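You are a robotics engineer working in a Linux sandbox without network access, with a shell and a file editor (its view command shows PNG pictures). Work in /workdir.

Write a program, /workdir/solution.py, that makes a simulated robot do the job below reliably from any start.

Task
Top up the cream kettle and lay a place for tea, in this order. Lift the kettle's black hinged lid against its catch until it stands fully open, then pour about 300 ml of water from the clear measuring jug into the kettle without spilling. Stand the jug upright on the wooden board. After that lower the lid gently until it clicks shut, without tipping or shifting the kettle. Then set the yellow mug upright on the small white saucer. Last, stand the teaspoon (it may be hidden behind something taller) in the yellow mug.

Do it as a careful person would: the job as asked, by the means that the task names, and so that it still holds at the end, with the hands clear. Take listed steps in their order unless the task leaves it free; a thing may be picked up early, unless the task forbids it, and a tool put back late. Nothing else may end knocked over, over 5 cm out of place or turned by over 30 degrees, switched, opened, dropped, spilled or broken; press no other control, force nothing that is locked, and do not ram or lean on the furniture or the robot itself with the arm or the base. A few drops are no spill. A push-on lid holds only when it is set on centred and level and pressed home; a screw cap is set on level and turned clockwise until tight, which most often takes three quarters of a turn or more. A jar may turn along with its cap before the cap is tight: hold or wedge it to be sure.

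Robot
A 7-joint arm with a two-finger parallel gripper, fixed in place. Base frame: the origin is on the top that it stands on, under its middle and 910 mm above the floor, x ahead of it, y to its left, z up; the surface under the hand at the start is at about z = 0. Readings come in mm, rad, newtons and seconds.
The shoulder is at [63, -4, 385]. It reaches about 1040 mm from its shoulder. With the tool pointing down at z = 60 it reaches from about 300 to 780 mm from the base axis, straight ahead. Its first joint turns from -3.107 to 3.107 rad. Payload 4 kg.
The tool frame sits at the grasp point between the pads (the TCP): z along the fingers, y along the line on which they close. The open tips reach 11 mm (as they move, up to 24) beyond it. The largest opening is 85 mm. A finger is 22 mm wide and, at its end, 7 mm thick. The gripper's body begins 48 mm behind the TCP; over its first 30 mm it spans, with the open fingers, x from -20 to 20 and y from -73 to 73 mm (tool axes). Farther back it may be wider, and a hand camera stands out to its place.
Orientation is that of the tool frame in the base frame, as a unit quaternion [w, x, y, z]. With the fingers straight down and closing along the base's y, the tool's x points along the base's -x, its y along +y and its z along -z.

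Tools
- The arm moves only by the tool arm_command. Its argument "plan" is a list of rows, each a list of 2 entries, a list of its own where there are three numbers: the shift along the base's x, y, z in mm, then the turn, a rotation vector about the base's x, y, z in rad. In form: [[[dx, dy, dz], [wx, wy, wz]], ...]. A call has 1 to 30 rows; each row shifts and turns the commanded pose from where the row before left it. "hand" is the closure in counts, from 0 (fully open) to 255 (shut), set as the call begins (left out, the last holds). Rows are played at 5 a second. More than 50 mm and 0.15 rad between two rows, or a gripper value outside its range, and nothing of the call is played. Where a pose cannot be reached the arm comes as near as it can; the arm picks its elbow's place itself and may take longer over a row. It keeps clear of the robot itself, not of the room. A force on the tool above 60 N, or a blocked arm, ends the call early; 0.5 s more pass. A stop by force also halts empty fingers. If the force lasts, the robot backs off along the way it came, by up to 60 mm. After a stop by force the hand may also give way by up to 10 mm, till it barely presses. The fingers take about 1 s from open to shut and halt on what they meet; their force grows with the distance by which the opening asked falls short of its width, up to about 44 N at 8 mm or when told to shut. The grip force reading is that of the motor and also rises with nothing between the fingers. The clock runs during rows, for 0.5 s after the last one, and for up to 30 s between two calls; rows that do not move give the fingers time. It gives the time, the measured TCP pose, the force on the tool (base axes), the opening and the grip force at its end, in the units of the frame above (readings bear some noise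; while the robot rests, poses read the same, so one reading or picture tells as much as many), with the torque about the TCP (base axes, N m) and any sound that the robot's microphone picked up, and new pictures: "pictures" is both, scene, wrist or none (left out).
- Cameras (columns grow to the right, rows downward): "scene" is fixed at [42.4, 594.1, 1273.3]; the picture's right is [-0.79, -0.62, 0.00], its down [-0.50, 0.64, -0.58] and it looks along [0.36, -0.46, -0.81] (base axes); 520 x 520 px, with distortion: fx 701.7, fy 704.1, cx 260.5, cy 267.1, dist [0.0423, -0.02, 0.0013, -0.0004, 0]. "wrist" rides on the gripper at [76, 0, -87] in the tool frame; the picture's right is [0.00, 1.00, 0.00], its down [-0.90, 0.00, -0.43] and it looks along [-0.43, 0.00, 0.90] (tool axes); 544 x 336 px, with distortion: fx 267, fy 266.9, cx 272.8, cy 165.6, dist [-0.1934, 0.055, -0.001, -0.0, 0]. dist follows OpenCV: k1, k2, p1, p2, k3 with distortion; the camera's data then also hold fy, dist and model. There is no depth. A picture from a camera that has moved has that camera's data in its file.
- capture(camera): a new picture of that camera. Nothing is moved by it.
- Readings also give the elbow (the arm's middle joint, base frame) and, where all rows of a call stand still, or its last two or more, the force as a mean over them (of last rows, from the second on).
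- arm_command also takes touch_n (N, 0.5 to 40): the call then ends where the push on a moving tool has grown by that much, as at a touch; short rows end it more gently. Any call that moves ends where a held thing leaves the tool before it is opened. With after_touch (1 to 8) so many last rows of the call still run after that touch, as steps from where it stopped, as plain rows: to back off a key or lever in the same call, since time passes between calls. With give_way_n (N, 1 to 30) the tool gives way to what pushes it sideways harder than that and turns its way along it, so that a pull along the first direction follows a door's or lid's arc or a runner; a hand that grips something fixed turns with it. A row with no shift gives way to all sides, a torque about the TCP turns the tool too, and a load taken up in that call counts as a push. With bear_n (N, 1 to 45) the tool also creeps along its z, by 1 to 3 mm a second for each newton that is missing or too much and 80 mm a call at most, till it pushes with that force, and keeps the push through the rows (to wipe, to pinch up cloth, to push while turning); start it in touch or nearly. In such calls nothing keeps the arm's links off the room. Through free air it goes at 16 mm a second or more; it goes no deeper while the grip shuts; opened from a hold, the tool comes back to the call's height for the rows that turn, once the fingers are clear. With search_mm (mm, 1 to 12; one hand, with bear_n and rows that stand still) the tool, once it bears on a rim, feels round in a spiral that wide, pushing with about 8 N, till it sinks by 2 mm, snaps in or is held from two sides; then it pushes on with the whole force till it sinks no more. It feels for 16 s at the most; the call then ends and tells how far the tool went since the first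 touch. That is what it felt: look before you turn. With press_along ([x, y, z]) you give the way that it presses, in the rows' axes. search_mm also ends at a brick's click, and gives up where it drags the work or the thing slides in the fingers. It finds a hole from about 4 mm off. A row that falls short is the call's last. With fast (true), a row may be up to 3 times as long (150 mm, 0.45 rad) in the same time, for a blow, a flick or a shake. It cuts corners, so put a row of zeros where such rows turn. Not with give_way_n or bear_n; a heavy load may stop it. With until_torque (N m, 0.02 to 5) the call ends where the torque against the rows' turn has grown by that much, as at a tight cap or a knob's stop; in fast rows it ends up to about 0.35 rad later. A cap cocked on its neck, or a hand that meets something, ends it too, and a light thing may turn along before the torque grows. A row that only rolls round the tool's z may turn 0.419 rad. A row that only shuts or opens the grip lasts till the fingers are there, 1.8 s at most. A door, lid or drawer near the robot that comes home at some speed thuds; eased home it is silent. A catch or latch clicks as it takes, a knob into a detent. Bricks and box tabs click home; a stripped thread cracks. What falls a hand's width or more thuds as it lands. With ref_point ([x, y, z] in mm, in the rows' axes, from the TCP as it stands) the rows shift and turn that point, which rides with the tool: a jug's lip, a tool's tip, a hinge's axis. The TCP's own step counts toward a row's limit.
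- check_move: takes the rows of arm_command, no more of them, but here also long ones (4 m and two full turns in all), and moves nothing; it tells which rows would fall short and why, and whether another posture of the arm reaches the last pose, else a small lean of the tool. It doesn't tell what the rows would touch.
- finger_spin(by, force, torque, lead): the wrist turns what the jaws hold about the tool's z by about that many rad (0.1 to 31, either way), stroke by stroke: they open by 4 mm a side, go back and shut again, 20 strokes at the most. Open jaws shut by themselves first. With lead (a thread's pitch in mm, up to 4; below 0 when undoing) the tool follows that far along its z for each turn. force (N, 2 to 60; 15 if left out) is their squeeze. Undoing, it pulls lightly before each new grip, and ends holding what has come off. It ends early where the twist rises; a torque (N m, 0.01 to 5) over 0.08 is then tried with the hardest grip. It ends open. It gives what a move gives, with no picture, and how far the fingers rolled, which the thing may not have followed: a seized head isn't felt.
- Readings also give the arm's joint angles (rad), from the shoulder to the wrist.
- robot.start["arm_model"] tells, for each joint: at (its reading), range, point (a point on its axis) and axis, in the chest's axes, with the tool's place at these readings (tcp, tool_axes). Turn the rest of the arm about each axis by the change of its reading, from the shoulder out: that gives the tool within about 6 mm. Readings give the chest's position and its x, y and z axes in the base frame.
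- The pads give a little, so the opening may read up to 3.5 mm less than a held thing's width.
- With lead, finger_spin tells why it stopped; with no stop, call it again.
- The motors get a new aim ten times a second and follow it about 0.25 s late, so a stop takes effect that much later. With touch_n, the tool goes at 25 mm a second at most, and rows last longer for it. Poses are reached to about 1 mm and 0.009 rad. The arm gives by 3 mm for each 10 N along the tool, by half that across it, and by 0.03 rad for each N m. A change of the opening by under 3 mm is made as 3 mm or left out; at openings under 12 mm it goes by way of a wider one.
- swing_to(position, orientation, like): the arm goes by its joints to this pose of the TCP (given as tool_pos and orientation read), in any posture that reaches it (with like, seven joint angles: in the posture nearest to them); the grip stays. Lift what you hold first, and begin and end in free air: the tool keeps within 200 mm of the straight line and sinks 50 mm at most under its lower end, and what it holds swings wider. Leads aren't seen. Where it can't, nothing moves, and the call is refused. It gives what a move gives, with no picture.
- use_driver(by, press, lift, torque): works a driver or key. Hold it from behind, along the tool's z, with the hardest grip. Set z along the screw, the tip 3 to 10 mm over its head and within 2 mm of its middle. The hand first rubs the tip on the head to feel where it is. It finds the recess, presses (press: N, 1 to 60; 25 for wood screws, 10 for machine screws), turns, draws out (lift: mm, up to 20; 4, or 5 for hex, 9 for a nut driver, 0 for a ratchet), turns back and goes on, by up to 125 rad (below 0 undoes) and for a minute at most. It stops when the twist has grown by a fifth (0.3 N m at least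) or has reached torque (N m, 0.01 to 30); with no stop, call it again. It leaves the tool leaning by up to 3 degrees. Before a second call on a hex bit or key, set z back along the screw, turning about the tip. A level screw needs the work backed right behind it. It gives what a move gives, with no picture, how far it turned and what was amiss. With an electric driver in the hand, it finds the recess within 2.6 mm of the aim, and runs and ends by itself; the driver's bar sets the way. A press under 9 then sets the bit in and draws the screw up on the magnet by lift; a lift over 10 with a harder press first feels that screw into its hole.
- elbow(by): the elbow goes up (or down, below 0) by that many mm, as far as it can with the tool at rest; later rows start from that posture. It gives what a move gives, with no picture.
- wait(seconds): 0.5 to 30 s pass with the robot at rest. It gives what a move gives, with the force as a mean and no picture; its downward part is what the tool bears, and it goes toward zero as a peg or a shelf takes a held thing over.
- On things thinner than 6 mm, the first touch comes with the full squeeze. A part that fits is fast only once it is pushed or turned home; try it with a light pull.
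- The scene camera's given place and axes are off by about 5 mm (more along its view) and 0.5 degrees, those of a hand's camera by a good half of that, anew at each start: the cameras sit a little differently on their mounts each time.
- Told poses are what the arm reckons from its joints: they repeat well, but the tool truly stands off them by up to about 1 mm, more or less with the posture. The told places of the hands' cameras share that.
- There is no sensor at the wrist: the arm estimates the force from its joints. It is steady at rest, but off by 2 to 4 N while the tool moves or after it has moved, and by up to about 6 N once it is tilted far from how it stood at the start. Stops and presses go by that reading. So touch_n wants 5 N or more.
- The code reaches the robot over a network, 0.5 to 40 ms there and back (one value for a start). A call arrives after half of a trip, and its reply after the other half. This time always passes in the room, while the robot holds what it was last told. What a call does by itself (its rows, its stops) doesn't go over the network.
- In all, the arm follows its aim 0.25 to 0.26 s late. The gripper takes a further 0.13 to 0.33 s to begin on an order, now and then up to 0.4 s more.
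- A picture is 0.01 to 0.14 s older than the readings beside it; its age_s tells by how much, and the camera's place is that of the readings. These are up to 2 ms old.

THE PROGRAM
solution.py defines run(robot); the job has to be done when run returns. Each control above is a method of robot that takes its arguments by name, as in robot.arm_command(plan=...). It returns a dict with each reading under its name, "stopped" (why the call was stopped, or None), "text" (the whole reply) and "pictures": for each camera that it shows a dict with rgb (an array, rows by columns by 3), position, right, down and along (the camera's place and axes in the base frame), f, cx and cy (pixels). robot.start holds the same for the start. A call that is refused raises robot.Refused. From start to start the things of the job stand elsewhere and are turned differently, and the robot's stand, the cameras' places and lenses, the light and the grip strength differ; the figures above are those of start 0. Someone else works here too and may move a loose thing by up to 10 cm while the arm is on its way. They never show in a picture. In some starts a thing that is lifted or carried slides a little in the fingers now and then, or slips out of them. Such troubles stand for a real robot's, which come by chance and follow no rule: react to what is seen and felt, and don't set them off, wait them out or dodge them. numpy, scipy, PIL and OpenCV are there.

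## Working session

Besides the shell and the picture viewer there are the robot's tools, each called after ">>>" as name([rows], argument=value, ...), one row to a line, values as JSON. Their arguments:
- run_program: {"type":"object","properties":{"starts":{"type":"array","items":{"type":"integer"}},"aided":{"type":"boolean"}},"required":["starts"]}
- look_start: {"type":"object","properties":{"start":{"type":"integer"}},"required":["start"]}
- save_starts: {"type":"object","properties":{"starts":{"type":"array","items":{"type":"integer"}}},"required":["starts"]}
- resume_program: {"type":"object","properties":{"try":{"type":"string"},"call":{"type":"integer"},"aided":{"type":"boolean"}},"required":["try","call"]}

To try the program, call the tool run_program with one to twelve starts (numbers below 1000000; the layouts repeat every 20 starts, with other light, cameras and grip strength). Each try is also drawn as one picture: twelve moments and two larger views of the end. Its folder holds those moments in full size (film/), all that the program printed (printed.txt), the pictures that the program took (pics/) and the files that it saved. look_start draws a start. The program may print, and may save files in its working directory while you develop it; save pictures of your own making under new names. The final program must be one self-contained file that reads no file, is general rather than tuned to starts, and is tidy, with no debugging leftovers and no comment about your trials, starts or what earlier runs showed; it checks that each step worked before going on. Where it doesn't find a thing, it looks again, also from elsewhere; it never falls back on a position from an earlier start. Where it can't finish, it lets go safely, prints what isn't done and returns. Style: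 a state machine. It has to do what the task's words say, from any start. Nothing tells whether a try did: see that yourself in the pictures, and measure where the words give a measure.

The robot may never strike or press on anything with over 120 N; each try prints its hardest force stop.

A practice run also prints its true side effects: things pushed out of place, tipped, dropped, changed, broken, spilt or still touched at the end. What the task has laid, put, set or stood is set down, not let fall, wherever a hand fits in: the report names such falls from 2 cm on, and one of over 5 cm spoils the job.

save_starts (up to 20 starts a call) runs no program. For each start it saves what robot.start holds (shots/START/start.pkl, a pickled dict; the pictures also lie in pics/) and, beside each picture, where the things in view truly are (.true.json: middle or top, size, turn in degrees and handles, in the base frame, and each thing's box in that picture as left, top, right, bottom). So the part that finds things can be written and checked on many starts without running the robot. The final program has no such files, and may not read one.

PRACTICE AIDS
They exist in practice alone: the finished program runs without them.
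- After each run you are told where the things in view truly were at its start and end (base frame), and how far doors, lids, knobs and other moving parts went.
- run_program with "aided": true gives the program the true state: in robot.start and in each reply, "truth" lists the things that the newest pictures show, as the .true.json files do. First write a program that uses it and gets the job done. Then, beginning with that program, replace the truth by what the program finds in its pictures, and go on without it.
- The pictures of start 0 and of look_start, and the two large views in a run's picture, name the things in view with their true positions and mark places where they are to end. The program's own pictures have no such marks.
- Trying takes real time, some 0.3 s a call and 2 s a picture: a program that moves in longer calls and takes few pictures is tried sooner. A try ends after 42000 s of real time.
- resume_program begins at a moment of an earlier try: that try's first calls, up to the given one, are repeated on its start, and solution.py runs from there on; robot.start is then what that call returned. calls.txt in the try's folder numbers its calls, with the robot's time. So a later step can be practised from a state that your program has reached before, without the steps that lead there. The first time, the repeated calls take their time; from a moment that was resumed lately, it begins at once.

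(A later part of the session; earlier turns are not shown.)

```bash
cd /workdir; ls; wc -l src/*.py; cat dev/b.sh; cat dev/x5.py
```

```text
dev
pics
runs
shots
solution.py
src
start0
view
  127 src/10_head.py
  163 src/20_arm.py
  232 src/30_motion.py
  204 src/35_sight.py
  148 src/36_shapes.py
  245 src/40_eyes.py
  154 src/50_moves.py
  402 src/60_job.py
 1675 total
#!/bin/sh
cd /workdir && cat src/*.py dev/log.py "$@" > solution.py && python3 -m pyflakes solution.py 2>/dev/null | head; python3 -m py_compile solution.py && rm -rf __pycache__
def SETUP(job, robot):
    e = job.eyes
    def body(x, y, yaw, off, z=0): return stand(x, y, deg(yaw), z) @ shift([-off, 0, 0])
    e.places = dict(board=stand(480, -130), jug=body(483, 149, -64, 14.5)); e.fence_off(); job.jug_home = e.places['jug']
    e.places.update(kettle=body(719, 16, -82, 31), jug=body(539, -101, 64, 14.5, 14), saucer=stand(900, -230), mug=stand(905, -230, deg(168), 6), spoon=stand(708, 219, deg(133)))
    job.done = 5
    def first():
        e.calibrate([e.look(np.array([708., 219, 0]) + d, 330, 0) for d in ([0, 0, 0], [-60, 0, 0], [0, -60, 0])])
        return job.take_spoon
    job.take_stock = first
_init = Eyes.__init__
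def _i(s, motion):
    if 'wrist' not in motion.reading.get('pictures', {}):
        motion.reading = dict(motion.reading, pictures=motion.robot.r.capture(camera='wrist')['pictures'])
    _init(s, motion)
Eyes.__init__ = _i
_ai = Arm.__init__
Arm.__init__ = lambda s, st: _ai(s, st if 'arm_model' in st else pickle.load(open('/workdir/shots/17/start.pkl', 'rb')))
```

```bash
cd /workdir; cat src/10_head.py src/20_arm.py src/30_motion.py
```

```text
"""Top up the kettle and lay a place for tea.

A state machine takes the steps in order. Each step looks for its things, plans a grip that
the arm can carry through, acts, and checks the outcome before the next step begins.
Lengths are in mm and angles in rad. A pose is a 4 x 4 matrix in the base frame. A thing's own
frame stands on the counter under its body's axis, with x toward its handle (the spoon: its bowl).
"""
import contextlib
import copy
import itertools
from collections import Counter
from collections.abc import Callable
from dataclasses import dataclass

import cv2
import numpy as np
from scipy import ndimage
from scipy.spatial.transform import Rotation

X, Y, Z = np.eye(3)
deg = np.radians

LID_PIVOT = np.array([62.0, 0, 199])
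LID_OPEN = deg(82)
KNOB = np.array([-13.0, 0, 222])
KNOB_WIDTH = 24
JUG_LIP = np.array([-72.0, 0, 144])
JUG_KEEPS = {84: 5, 81: 25, 74: 73, 68.6: 115, 64: 165, 60: 240, 52: 410, 35: 750}  # ml left at each tilt in degrees
JUG_HOLDS = {8: 0, 11.5: 25, 15.7: 51, 19.7: 73, 53: 383, 67: 500, 95.5: 750}  # ml under each height of the surface
BOARD_Z = 14
MUG_FLOOR_Z = 7
SPOON_TIP = np.array([69.0, 0, 7])
SPOON_WIDTH = 6
SAUCER_Z = 6
POUR_ML = 300


class Trouble(Exception):
    """A step did not go as planned."""


class NoWay(Trouble):
    """The arm has no way to do what is asked."""


# ---------------------------------------------------------------- poses

def unit(v):
    return v / np.linalg.norm(v, axis=-1, keepdims=True)


def shift(v):
    pose = np.eye(4)
    pose[:3, 3] = v
    return pose


def turn(axis, angle, about=np.zeros(3)):
    pose = np.eye(4)
    pose[:3, :3] = cv2.Rodrigues(np.asarray(axis, float) * angle)[0]
    pose[:3, 3] = about - pose[:3, :3] @ about
    return pose


def stand(x, y, yaw=0.0, z=0.0):
    return shift([x, y, z]) @ turn(Z, yaw)


HALF_TURN = turn(Z, np.pi)


def apply(pose, points):
    return np.asarray(points) @ pose[:3, :3].T + pose[:3, 3]


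def yaw_of(pose):
    return np.arctan2(pose[1, 0], pose[0, 0])


def wrap(angle):
    return (angle + np.pi) % (2 * np.pi) - np.pi


def rotation_between(a, b):
    """The rotation vector, in base axes, that turns pose a into pose b."""
    return Rotation.from_matrix(b[..., :3, :3] @ np.swapaxes(a[..., :3, :3], -1, -2)).as_rotvec()


def gap(a, b):
    return np.linalg.norm(a[:3, 3] - b[:3, 3])


def between(a, b, count):
    """So many poses on the straight way from a to b, the last of them b."""
    t = np.arange(1, count + 1)[:, None] / count
    poses = np.tile(a, (count, 1, 1))
    poses[:, :3, :3] = Rotation.from_rotvec(t * rotation_between(a, b)).as_matrix() @ a[:3, :3]
    poses[:, :3, 3] += t * (b[:3, 3] - a[:3, 3])
    return list(poses)


def pinch(point, bearing, lean, flip, reach):
    """The tool's pose for a level pinch at point, which lies reach along the fingers from the TCP.

    The wrist leans from the vertical toward bearing; flip puts the camera under it, not over it.
    """
    over = np.diag([-1.0, 1, -1, 1]) @ turn(Z, np.pi * flip)
    return shift(point) @ turn(Z, bearing) @ turn(Y, lean) @ over @ shift([0, 0, -reach])


def backed(pose, distance):
    return pose @ shift([0, 0, -distance])


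def raised(pose, height):
    return shift([0, 0, height]) @ pose


def tip_reach(width):
    """How far the fingertips stand out beyond the TCP at this opening."""
    return np.sqrt(57 ** 2 - (width / 2 - 5.4) ** 2) - 32.5


def closure(width):
    return int(np.clip(round(np.interp(width, [0, 18.4, 52.4, 85], [255, 200, 100, 0])), 0, 255))


# ---------------------------------------------------------------- the arm

# Balls (x, y, z, radius) in the tool frame that cover the hand, and its open fingers.
HAND_BALLS = np.array([[0, 0, -75, 38], [0, 0, -120, 45], [0, 48, -62, 26], [0, -48, -62, 26],
                       [88, 0, -102, 28], [-48, 0, -120, 28], [58, 0, -172, 42]], float)
OPEN_HAND = np.r_[HAND_BALLS, [[0, 47, -2, 15], [0, -47, -2, 15], [0, 55, -30, 20], [0, -55, -30, 20]]]
SHOULDER, SWIVEL, WRIST_BEND, WRIST_ROLLS = np.eye(7)[1], np.eye(7)[2], np.eye(7)[5], np.eye(7)[4] + np.eye(7)[6]
STRAIGHT_WRIST = 0.08
MOST_SWIVEL = 1.3  # beyond this the elbow hangs out sideways
WRIST_LENGTH = 310
LINK_RADIUS = 50
AMPLE_RESERVE, TIGHT_RESERVE = 0.2, 0.06  # how far plans keep from the joints' limits
CLUTTER = (0, 0, 5000, 195)
ROBOT_STAND = [(-60, 180, 35, 1200), (0, 130, 130, 110), (0, -20, 130, 110)]


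def room(centres, radii, posts):
    """The least distance of each set of balls from upright posts. A post is (x, y, radius, height)."""
    least = np.full(centres.shape[:-2], np.inf)
    for x, y, radius, height in posts:
        aside = np.maximum(np.hypot(centres[..., 0] - x, centres[..., 1] - y) - radius, 0)
        least = np.minimum(least, (np.hypot(aside, np.maximum(centres[..., 2] - height, 0)) - radii).min(-1))
    return least


def bent_alike(a, b):
    """Whether the wrist is bent the same way in two postures."""
    return (a @ WRIST_BEND) * (b @ WRIST_BEND) > 0


class Arm:
    """The arm's kinematics, for many postures at once."""

    def __init__(self, start):
        model = start["arm_model"]
        axes, origin = np.array(start["chest axes"]).T, np.array(start["chest position"])
        self.home = np.array(model["at"])
        self.low, self.high = np.array(model["range"]).T
        self.points = np.array(model["point"]) @ axes.T + origin
        self.axes = unit(np.array(model["axis"])) @ axes.T
        self.cross = np.array([np.cross(np.eye(3), axis) for axis in self.axes])
        self.tool = shift(axes @ model["tcp"] + origin)
        self.tool[:3, :3] = Rotation.from_matrix(axes @ np.array(model["tool_axes"]).T).as_matrix()
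        self.foot = self.points[0, :2]
        self.reserve = AMPLE_RESERVE
        self.doubt, self.chance = 0, np.random.default_rng(0)

    def bearing(self, point):
        """The direction in which a point lies from the arm's foot."""
        return np.arctan2(point[..., 1] - self.foot[1], point[..., 0] - self.foot[0])

    def forward(self, q):
        """Tool poses, joint places and joint axes for the postures q (n x 7)."""
        rotation, offset = np.tile(np.eye(3), (len(q), 1, 1)), np.zeros((len(q), 3))
        places, axes = np.empty((2, len(q), 7, 3))
        for i, cross in enumerate(self.cross):
            places[:, i] = rotation @ self.points[i] + offset
            axes[:, i] = rotation @ self.axes[i]
            angle = (q[:, i] - self.home[i])[:, None, None]
            rotation = rotation @ (np.eye(3) + np.sin(angle) * cross + (1 - np.cos(angle)) * (cross @ cross))
            offset = places[:, i] - rotation @ self.points[i]
        moved = np.tile(np.eye(4), (len(q), 1, 1))
        moved[:, :3, :3], moved[:, :3, 3] = rotation, offset
        return moved @ self.tool, places, axes

    def settle(self, q, goals, rounds, elbow_up=0.0, slack=0.0, stride=0.5):
        """Move the postures toward the goal poses; gives them and what is left of the way."""
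        for _ in range(rounds):
            poses, places, axes = self.forward(q)
            error = np.c_[(goals - poses)[:, :3, 3] / 300, rotation_between(poses, goals)]
            columns = np.concatenate([np.cross(axes, poses[:, None, :3, 3] - places) / 300, axes], 2)
            jacobian = columns.transpose(0, 2, 1)
            wish = -elbow_up * q * SWIVEL
            rest = error[..., None] - jacobian @ wish[..., None]
            step = wish + (columns @ np.linalg.solve(jacobian @ columns + 1e-3 * np.eye(6), rest))[..., 0]
            step *= np.minimum(1, stride / (np.abs(step).max(1, keepdims=True) + 1e-9))
            q = np.clip(q + step, self.low - slack, self.high + slack)
        return q, 300 * np.linalg.norm(error, axis=1)

    def follow(self, q, goals):
        """Move the postures straight to the goals as the arm would; also gives the least bend of the wrist on the way.

        The straighter the wrist, the shorter the strides, since there a small move can swing the whole arm round.
        """
        q, error, budget = q.copy(), np.full(len(q), np.inf), np.full(len(q), 2.0)
        bend = np.full(len(q), np.inf)
        while (on := (error > 3) & (budget > 0)).any():
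            stride = np.clip(0.5 * np.abs(q[on] @ WRIST_BEND), 0.1, 0.5)
            q[on], error[on] = self.settle(q[on], goals[on], 1, stride=stride[:, None])
            bend[on], budget[on] = np.minimum(bend[on], np.abs(q[on] @ WRIST_BEND)), budget[on] - stride
        return q, error, bend

    def postures(self, goals):
        """Elbow-up postures for the goal poses, with the wrist bent either way, and the goal that each is for."""
        q = np.tile([0, 0.6, 0, 1.3, 0, 1.0, 0], (len(goals), 1))
        q[:, 0] = self.bearing(goals[:, :3, 3] - WRIST_LENGTH * goals[:, :3, 2])
        q, _ = self.settle(q, goals, 24, elbow_up=0.4, slack=10 * WRIST_ROLLS)
        owner = np.tile(np.arange(len(goals)), 2)
        q, error = self.settle(wrap(np.r_[q, q * (1 - 2 * WRIST_BEND) + np.pi * WRIST_ROLLS]), goals[owner], 4)
        keep = (error < 1) & (self.margin(q) > self.reserve)
        return q[keep], owner[keep]

    def margin(self, q):
        """How far the joints are from their limits, and the wrist from lying straight."""
        return np.minimum(np.minimum(q - self.low, self.high - q).min(-1), np.abs(q @ WRIST_BEND) - STRAIGHT_WRIST)

    def clearance(self, q, posts, balls):
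        """The least distance of the arm and the tool's balls from the posts and from the robot itself."""
        poses, places, _ = self.forward(q)
        t = np.linspace(0, 1, 6)[:, None]
        links = [places[:, None, a] * (1 - t) + places[:, None, b] * t for a, b in ((2, 3), (3, 5), (5, 6))]
        tool = balls[:, :3] @ poses[:, :3, :3].transpose(0, 2, 1) + poses[:, None, :3, 3]
        centres = np.concatenate(links + [tool], 1)
        radii = np.r_[np.full(18, LINK_RADIUS), balls[:, 3]]
        least = room(centres, radii, posts + ROBOT_STAND)
        own = np.hypot(*(centres[:, 12:, :2] - self.foot).T).T - radii[12:] - LINK_RADIUS
        return np.minimum(least, np.where(centres[:, 12:, 2] < 500, own, np.inf).min(1))

    def rate(self, q, paths, posts, balls):
        """Follow each path (n x k poses) from its posture; gives how well each goes (-inf: not at all)."""
        alive = np.arange(len(q))
        margin, clearance, effort = np.full(len(q), np.inf), np.full(len(q), np.inf), np.zeros(len(q))
        least_margin = np.minimum(self.reserve, self.margin(q) - 0.01)
        most_swivel = np.maximum(MOST_SWIVEL, np.abs(q @ SWIVEL) + 0.01)
        q = q.copy()
        for k in range(paths.shape[1]):
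            moved, error, bend = self.follow(q[alive], paths[alive, k])
            step = np.abs(moved - q[alive]).max(1)
            smooth = (step < 1.2) & bent_alike(moved, q[alive]) & (np.abs(moved @ SWIVEL) < most_swivel[alive])
            effort[alive] += step
            q[alive] = moved
            margin[alive] = np.min([margin[alive], self.margin(moved), bend - STRAIGHT_WRIST], 0)
            clearance[alive] = np.minimum(clearance[alive], self.clearance(moved, posts, balls))
            alive = alive[smooth & (error < 3) & (margin > least_margin)[alive] & (clearance[alive] > 3)]
            if not len(alive):
                break
        score = np.full(len(q), -np.inf)
        awkward = np.maximum(np.abs(q @ SWIVEL) - 0.7, 0)
        score[alive] = (6 * np.minimum(margin, 0.35) + np.minimum(clearance, 40) / 20 - 0.1 * effort - awkward)[alive]
        return score, q

    def ranked(self, options, posts, balls=HAND_BALLS, start=None):
        """The options that the arm can carry out, best first, each with the posture to begin in.

        An option is a dict with a path (all of one length) and perhaps a cost. The more doubt
        there is after failed attempts, the more the order is shuffled, so that other options get their turn.
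        """
        if not options:
            return []
        paths = np.array([option["path"] for option in options])
        if start is None:
            q, owner = self.postures(paths[:, 0])
        else:
            q, owner = np.tile(start, (len(paths), 1)), np.arange(len(paths))
        if not len(q):
            return []
        score, last = self.rate(q, paths[owner], posts, balls)
        costs = np.array([option.get("cost", 0) for option in options])
        score -= costs[owner] + self.doubt * self.chance.random(len(q))
        return [dict(options[owner[i]], posture=q[i], last=last[i], score=score[i], posts=posts, balls=balls)
                for i in np.argsort(-score) if np.isfinite(score[i])]


# ---------------------------------------------------------------- moving

FREE_PACE = (45.0, 0.14)
CARRY_PACE = (22.0, 0.08)
NEAR_PACE = (12.0, 0.05)
DRAG_PACE = (6.0, 0.06)
FINE_PACE = (4.0, 0.04)
TOUCH_PACE = (1.2, 0.015)
POUR_PACE = (3.0, 0.008)
STILL = [[0, 0, 0], [0, 0, 0]]


class Motion:
    """Drives the robot and keeps its latest readings."""

    def __init__(self, robot):
        self.robot = robot
        self.arm = Arm(robot.start)
        self.reading = robot.start
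        self.load, self.trail = None, []
        self.clicked = False

    @property
    def pose(self):
        pose = shift(self.reading["tool_pos"])
        pose[:3, :3] = Rotation.from_quat(np.roll(self.reading["orientation"], -1)).as_matrix()
        return pose

    @property
    def joints(self):
        return np.array(self.reading["joint angles"])

    @property
    def width(self):
        return self.reading["width"]

    @property
    def force(self):
        return np.array(self.reading["ft_force"])

    @property
    def balls(self):
        """Balls that cover the hand, with its open fingers or with what they hold."""
        return OPEN_HAND if self.load is None else np.r_[HAND_BALLS, self.load]

    def command(self, rows, **options):
        """Play the rows; gives why they were not played to their end, or None."""
        try:
            self.reading = self.robot.arm_command(plan=rows, pictures="none", **options)
        except self.robot.Refused as refusal:
            return f"refused ({refusal})"
        self.clicked |= "click" in self.reading["text"]
        return self.reading["stopped"] or ("out of reach" if "out of reach" in self.reading["text"] else None)

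    def rest(self, seconds=0.5):
        self.reading = self.robot.wait(seconds=seconds)

    def rows(self, path, pace):
        poses = [self.pose]
        for goal in path:
            steps = max(gap(poses[-1], goal) / pace[0], np.linalg.norm(rotation_between(poses[-1], goal)) / pace[1])
            poses += between(poses[-1], goal, max(1, int(np.ceil(steps))))
        return [[(b - a)[:3, 3].tolist(), rotation_between(a, b).tolist()] for a, b in zip(poses, poses[1:])]

    def passable(self, path):
        """Whether the robot itself finds the poses in reach, one after the other."""
        try:
            return "fall short" not in self.robot.check_move(plan=self.rows(path, (np.inf, np.inf)))["text"]
        except self.robot.Refused:
            return False

    def glide(self, path, pace, **options):
        """Go through the poses; gives why the arm was stopped on the way, or None."""
        rows = self.rows(path, pace)
        for first in range(0, len(rows), 30):
            stopped = self.command(rows[first:first + 30], **options)
            if stopped:
                return stopped
        return None

    def go(self, path, pace, **options):
        stopped = self.glide(path, pace, **options)
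        if stopped:
            raise Trouble(f"the arm was stopped: {stopped}")
        if gap(self.pose, path[-1]) > 8 or np.linalg.norm(rotation_between(self.pose, path[-1])) > 0.08:
            raise Trouble("the arm fell short of its goal")

    def open_to(self, width):
        self.command([STILL] * 3, hand=closure(width))

    def lift_elbow(self):
        """Bring the elbow up again if it has swung out sideways."""
        if abs(self.joints @ SWIVEL) > MOST_SWIVEL - 0.2:
            with contextlib.suppress(self.robot.Refused):
                self.reading = self.robot.elbow(by=300)

    def swing(self, posture, halvings=2):
        """Go by the joints to a posture high up, in shorter legs if need be; gives whether the arm got there."""
        pose = self.arm.forward(posture[None])[0][0]
        orientation = np.roll(Rotation.from_matrix(pose[:3, :3]).as_quat(), 1)
        try:
            self.reading = self.robot.swing_to(position=pose[:3, 3].tolist(), orientation=orientation.tolist(),
                                               like=posture.tolist())
            return True
        except self.robot.Refused:
            legs = self.aloft((self.joints + posture) / 2), posture
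            return halvings > 0 and all(self.swing(leg, halvings - 1) for leg in legs)

    def exits(self, posture):
        """Ways by the joints up from a posture: drawn back at the shoulder, or with the tool going straight up."""
        back = posture - 0.07 * np.arange(8)[:, None] * SHOULDER
        up, pose = [posture], self.arm.forward(posture[None])[0]
        for height in range(40, 241, 40):
            q, error = self.arm.settle(up[-1][None], raised(pose, height), 4)
            if error[0] > 3 or self.arm.margin(q)[0] < TIGHT_RESERVE:
                break
            up.append(q[0])
        return [back[:n] for n in (1, 3, 5, 8)] + [np.array(up[:n]) for n in (3, 5, 7) if n <= len(up)]

    def route(self, start, goal, posts):
        """Poses on a high way by the joints from one posture to another; none if every such way meets a post."""
        routes = []
        for out, into in itertools.product(self.exits(start), self.exits(goal)):
            across = np.linspace(out[-1], into[-1], 2 + int(np.abs(into[-1] - out[-1]).max() / 0.07))
            q = np.r_[out, across[1:-1], into[::-1]]
            steps = 6 * np.arange(len(q))
            free, high = (self.arm.clearance(q, obstacles, self.balls) for obstacles in (posts, [CLUTTER]))
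            if np.all(free > np.minimum(5, free[0] - 2 + steps)):
                lack = sum((np.minimum(50, np.minimum(clear[0] + steps, clear[-1] + steps[::-1])) - clear).max()
                           for clear in (free, high))
                routes.append((lack + len(q), q[1:]))
        return list(self.arm.forward(min(routes, key=lambda route: route[0])[1])[0]) if routes else []

    def way_in(self, option, posts):
        """The route down to where an option begins."""
        return self.route(self.aloft(option["posture"]), option["posture"], posts)

    def aloft(self, posture):
        """The posture drawn back at the shoulder till the hand is high above all things."""
        q = posture - np.arange(0, 1, 0.05)[:, None] * SHOULDER
        return q[np.argmax(np.minimum(self.arm.forward(q)[0][:, 2, 3], 420))]

    def goes_well(self, option, posture):
        """Whether the option's path goes about as well from this posture as from the one planned."""
        scores, _ = self.arm.rate(np.array([posture, option["posture"]]), np.array([option["path"]] * 2),
                                  option["posts"], option["balls"])
        return scores[0] > scores[1] - 0.8 and ("uses" not in option or np.abs(posture - option["posture"]).max() < 0.2)

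    def handiest(self, options):
        """The ranked options, with those moved forward that begin in a posture like the present one."""
        return sorted(options, key=lambda option: 0.3 * np.abs(option["posture"] - self.joints).max()
                      - bent_alike(option["posture"], self.joints) - option["score"])

    def reach(self, options, posts, onward=()):
        """Take the hand over the posts to where the best of the ranked options begins; gives that option.

        What the hand holds has to be able to go on from there to an option of each onward stage.
        """
        if not options:
            raise NoWay("it is out of the arm's reach")
        options = self.handiest(options)
        return self.travel(options, posts) if self.load is None else self.carry([options, *onward], posts + [CLUTTER])

    def travel(self, options, posts):
        """Go by rows if the arm then stands well for the option, else swing it round high up."""
        for option in options[:12]:
            route = self.route(self.joints, option["posture"], posts)
            way = route and self.arm.ranked([dict(path=route)], [], start=self.joints)
            if not (way and self.goes_well(option, way[0]["last"]) and self.passable(route[::1 + len(route) // 30])):
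                route = self.way_in(option, posts)
                if not route:
                    continue
                way_up = self.route(self.joints, self.aloft(self.joints), posts) or [raised(self.pose, 200)]
                self.glide(way_up, FREE_PACE)
                if not self.swing(self.aloft(option["posture"])):
                    continue
            self.go(route[:-1] + [option["path"][0]], FREE_PACE)
            return option
        raise NoWay("no free way there was found")

    def sweep(self, start, goal, more_turn, lift, spread):
        """Poses on a way round the arm's foot to the goal, which turns the tool about the vertical first of all."""
        t = np.linspace(0, 1, 17)[1:]
        wrists = np.array([pose[:3, 3] - WRIST_LENGTH * pose[:3, 2] for pose in (start, goal)])
        radii, bearings = np.hypot(*(wrists[:, :2] - self.arm.foot).T), self.arm.bearing(wrists)
        radius, bearing, height = (np.interp(t, [0, 1], ends) for ends in (radii, bearings, wrists[:, 2]))
        radius, height = radius + spread * np.sin(np.pi * t), height + lift * np.sin(np.pi * t)
        yaw = yaw_of(goal @ np.linalg.inv(start)) + more_turn
        poses = np.array([turn(Z, share * yaw) @ pose
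                          for share, pose in zip(t, between(start, turn(Z, -yaw) @ goal, len(t)))])
        poses[:, :3, 3] = WRIST_LENGTH * poses[:, :3, 2] + np.c_[
            self.arm.foot + radius[:, None] * np.c_[np.cos(bearing), np.sin(bearing)], height]
        return list(poses)

    def ways_to_carry(self, posture, stages, posts, balls):
        """Sweeps from a posture to options of the first stage, from which the later stages can be got to as well."""
        start = self.arm.forward(posture[None])[0][0]
        shapes = list(itertools.product((0, 2 * np.pi, -2 * np.pi), (0, 60, 130, 220), (0, -70, 70, 150)))
        alike = [option for option in stages[0] if bent_alike(option["posture"], posture)]
        nearest = sorted(alike[6:], key=lambda option: np.abs(option["posture"] - posture).max())
        for option in alike[:6] + nearest[:6]:
            sweeps = [dict(path=self.sweep(start, option["path"][0], more_turn, lift, spread), option=option,
                           cost=(lift + abs(spread)) / 80) for more_turn, lift, spread in shapes]
            sweeps = self.arm.ranked(sweeps, posts, balls, posture)
            if not sweeps:
                continue
            arrivals = np.array([sweep["last"] for sweep in sweeps])
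            scores, _ = self.arm.rate(arrivals, np.array([option["path"]] * len(sweeps)),
                                      option["posts"], option["balls"])
            way = sweeps[np.argmax(scores + [sweep["score"] for sweep in sweeps])]
            if not np.isfinite(scores).any():
                continue
            if len(stages) == 1 or any(self.ways_to_carry(way["last"], stages[1:], posts, balls)):
                yield way

    def carry(self, stages, posts):
        """Carry what is held, without tilting it on the way, to where an option of the first stage begins."""
        for way in self.ways_to_carry(self.joints, stages, posts, self.balls):
            if self.passable([*way["path"], *way["option"]["path"][1:]]):
                start = self.pose
                self.go(way["path"], CARRY_PACE)
                self.trail += [start, *way["path"]]
                return way["option"]
        raise NoWay("no way to carry it was found")

    def retrace(self):
        """Carry what is held back along the way that it came."""
        if self.trail:
            self.go(self.trail[::-1], CARRY_PACE)
        self.trail = []
```

```bash
cd /workdir; cat src/50_moves.py
```

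```text
# ---------------------------------------------------------------- ways to handle the things
# A move is a dict with the tool's grip in the held thing's frame, and its own path in the frame of a standing thing.


@dataclass
class Jaws:
    """The openings of the fingers for a grip."""
    wide: float     # on the way in and out
    tight: float    # as asked for when they close
    least: float    # between these two while they hold the thing
    most: float


KNOB_JAWS = Jaws(50, 0, 20, 27)
JUG_JAWS = Jaws(21, 0, 5, 15)
JUG_PUSH_JAWS = Jaws(45, 0, 15, 26)
MUG_JAWS = Jaws(85, 69, 73, 81)  # fingers that went on closing would flick a slipping mug aside
SPOON_JAWS = Jaws(22, 0, 1.5, 10)

CARRY_HEIGHT = 210
JUG_GRIPS = list(itertools.product((90, -90), (55, 60, 65)))
MUG_LEANS = (25, 35, 45, 55, 65)
FALLEN_MUG_LEANS = (20, 30, 40)
SPOON_LEANS = (25, 35, 45)


def taking(grip, **notes):
    own = [backed(grip, 100), backed(grip, 50), grip, raised(grip, CARRY_HEIGHT / 2), raised(grip, CARRY_HEIGHT)]
    return dict(notes, grip=grip, own=own)


def setting(grip, goal, **notes):
    down = goal @ grip
    own = [raised(down, CARRY_HEIGHT), raised(down, CARRY_HEIGHT / 2), down, backed(down, 50), backed(down, 100)]
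    return dict(notes, goal=goal, own=own)


def lid_moves(first, last):
    """Pinches of the knob that take the lid from one angle to another, with the hand never below the knob."""
    moves = []
    for bearing, (lean, flip) in itertools.product(range(0, 360, 20), ((15, 0), (30, 0), (45, 0), (15, 1), (30, 1))):
        pinched = pinch(KNOB, deg(bearing), deg(lean), flip, tip_reach(KNOB_WIDTH) - min(8, 12 - lean / 7.5))
        arc = [lid_turn(angle) @ pinched for angle in np.linspace(first, last, 9)]
        own = [backed(arc[0], 100), backed(arc[0], 50), *arc, backed(arc[-1], 50), backed(arc[-1], 100)]
        hand = np.array([apply(pose, HAND_BALLS[:, :3]) for pose in own])
        if (lid_turn(LID_OPEN) @ pinched)[2, 2] < 0.2 and room(hand, HAND_BALLS[:, 3], KETTLE_POSTS).min() > 12:
            moves.append(dict(grip=arc[0], own=own, cost=flip + (lean > 30)))
    return moves


def knob_way(angle):
    """The direction in which the knob moves as the lid opens."""
    return unit(np.cross(Y, apply(lid_turn(angle), KNOB) - LID_PIVOT))


def jug_grip(side, lean):
    """A pinch of the handle from one side, with one finger through it, so that the jug cannot swing."""
    return pinch([96, 0, 80], deg(side), deg(lean), 0, 10 - 0.6 * (lean - 55))


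def jug_pushes():
    """Pinches of the handle from above, by which the jug can be turned where it stands."""
    return [pinch([94, 0, 110], 0, deg(lean), flip, 5) for lean, flip in
            ((0, 0), (0, 1), (20, 0), (20, 1), (-20, 0), (-20, 1), (45, 0))]


def pouring(bearing, tilt):
    """The jug's pose in the kettle's frame: its lip over the opening, as low as its body allows."""
    height = np.interp(tilt, deg([0, 30, 45, 55, 65]), [385, 320, 270, 240, 226])
    return turn(Z, bearing) @ shift([-15, 0, height]) @ HALF_TURN @ turn(Y, -tilt) @ shift(-JUG_LIP)


def pour_moves(grip):
    tilts = deg(range(0, 91, 15))
    return [dict(bearing=bearing, cost=abs(bearing), own=[pouring(bearing, tilt) @ grip for tilt in tilts])
            for bearing in deg(range(-60, 61, 15))]


def jug_settings(grip):
    return [setting(grip, stand(x, y, yaw, BOARD_Z), cost=abs(x) / 50)
            for x, y in [(0, 0), *itertools.product((50, -50), (18, -18))] for yaw in deg(range(0, 360, 15))]


def tilt_keeping(ml):
    """The tilt at which so much water stays in the jug."""
    return deg(np.interp(ml, list(JUG_KEEPS.values()), list(JUG_KEEPS)))


def mug_grip(bearing, lean):
    return pinch([0, 0, 78], deg(bearing), deg(lean), 0, 0)


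def fallen_mug_grip(lean):
    """A pinch of the lying mug that leans toward its mouth, so that it slants down on the mug once that is upright."""
    return pinch([28, 0, 47], 0, deg(lean), 1, 0)


def fallen_mug_pushes():
    """Pinches round the middle of the lying mug, above its handle, by which it can be turned."""
    return [pinch([0, 0, 46], 0, deg(lean), flip, 0) for lean in (0, 20, -20) for flip in (0, 1)]


def mug_settings(grip):
    return [setting(grip, stand(0, 0, yaw, SAUCER_Z)) for yaw in deg(range(0, 360, 15))]


def spoon_grip(lean, flip=0):
    """A pinch of the handle with the fingers' lowest corner just above the counter."""
    point = [-20 + 6 * np.sign(lean), 0, 1 + 11 * abs(np.sin(deg(lean)))]
    return pinch(point, np.pi, deg(lean), flip, tip_reach(SPOON_WIDTH))


def spoon_pushes():
    """Pinches by which the spoon can be turned; those at its arched neck lean sideways, to reach farther."""
    neck = np.array([8, 0, 7.5])
    return ([spoon_grip(lean, flip) for lean in (-45, -30, -10, 10, 40) for flip in (0, 1)]
            + [turn(X, deg(roll), neck) @ pinch(neck, np.pi, 0, flip, tip_reach(SPOON_WIDTH))
               for roll in (20, -20) for flip in (0, 1)])


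def spoon_standing(bearing, slant, tip):
    """The spoon's pose in the mug's frame, with its tip so far off the middle of the floor."""
    return turn(Z, deg(bearing)) @ shift([tip, 0, MUG_FLOOR_Z + 2]) @ turn(Y, deg(90 - slant)) @ shift(-SPOON_TIP)


def spoon_settings(grip):
    """Ways to stand the spoon in the mug, upright or a little aslant, with the fingers clear of the rim."""
    lean = np.degrees(np.arctan2(grip[0, 2], -grip[2, 2]))
    return [setting(grip, spoon_standing(bearing, slant, tip), cost=max(0, 45 - lean - slant) / 10)
            for bearing in range(0, 360, 15) for slant, tip in ((0, -10), (10, 5), (18, 17)) if lean + slant > 33]


# What is done at each thing with another in the hand.
USES = {"kettle": pour_moves, "board": jug_settings, "saucer": mug_settings, "mug": spoon_settings}


def cover(posts):
    """Balls that cover upright posts."""
    return np.array([(x + (radius - 12) * np.cos(angle), y + (radius - 12) * np.sin(angle), z, 13)
                     for x, y, radius, height in posts for z in np.linspace(12, height - 12, 1 + height // 60)
                     for angle in np.linspace(0, 2 * np.pi, 1 + radius // 7, endpoint=False)])


def hand_for(name):
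    """Balls that cover the hand as it takes or leaves a thing."""
    return OPEN_HAND if name == "mug" else HAND_BALLS


def load_of(thing, grip):
    """Balls in the tool frame that cover a held thing."""
    balls = cover(thing.posts)
    return np.c_[apply(np.linalg.inv(grip), balls[:, :3]), balls[:, 3]]
```

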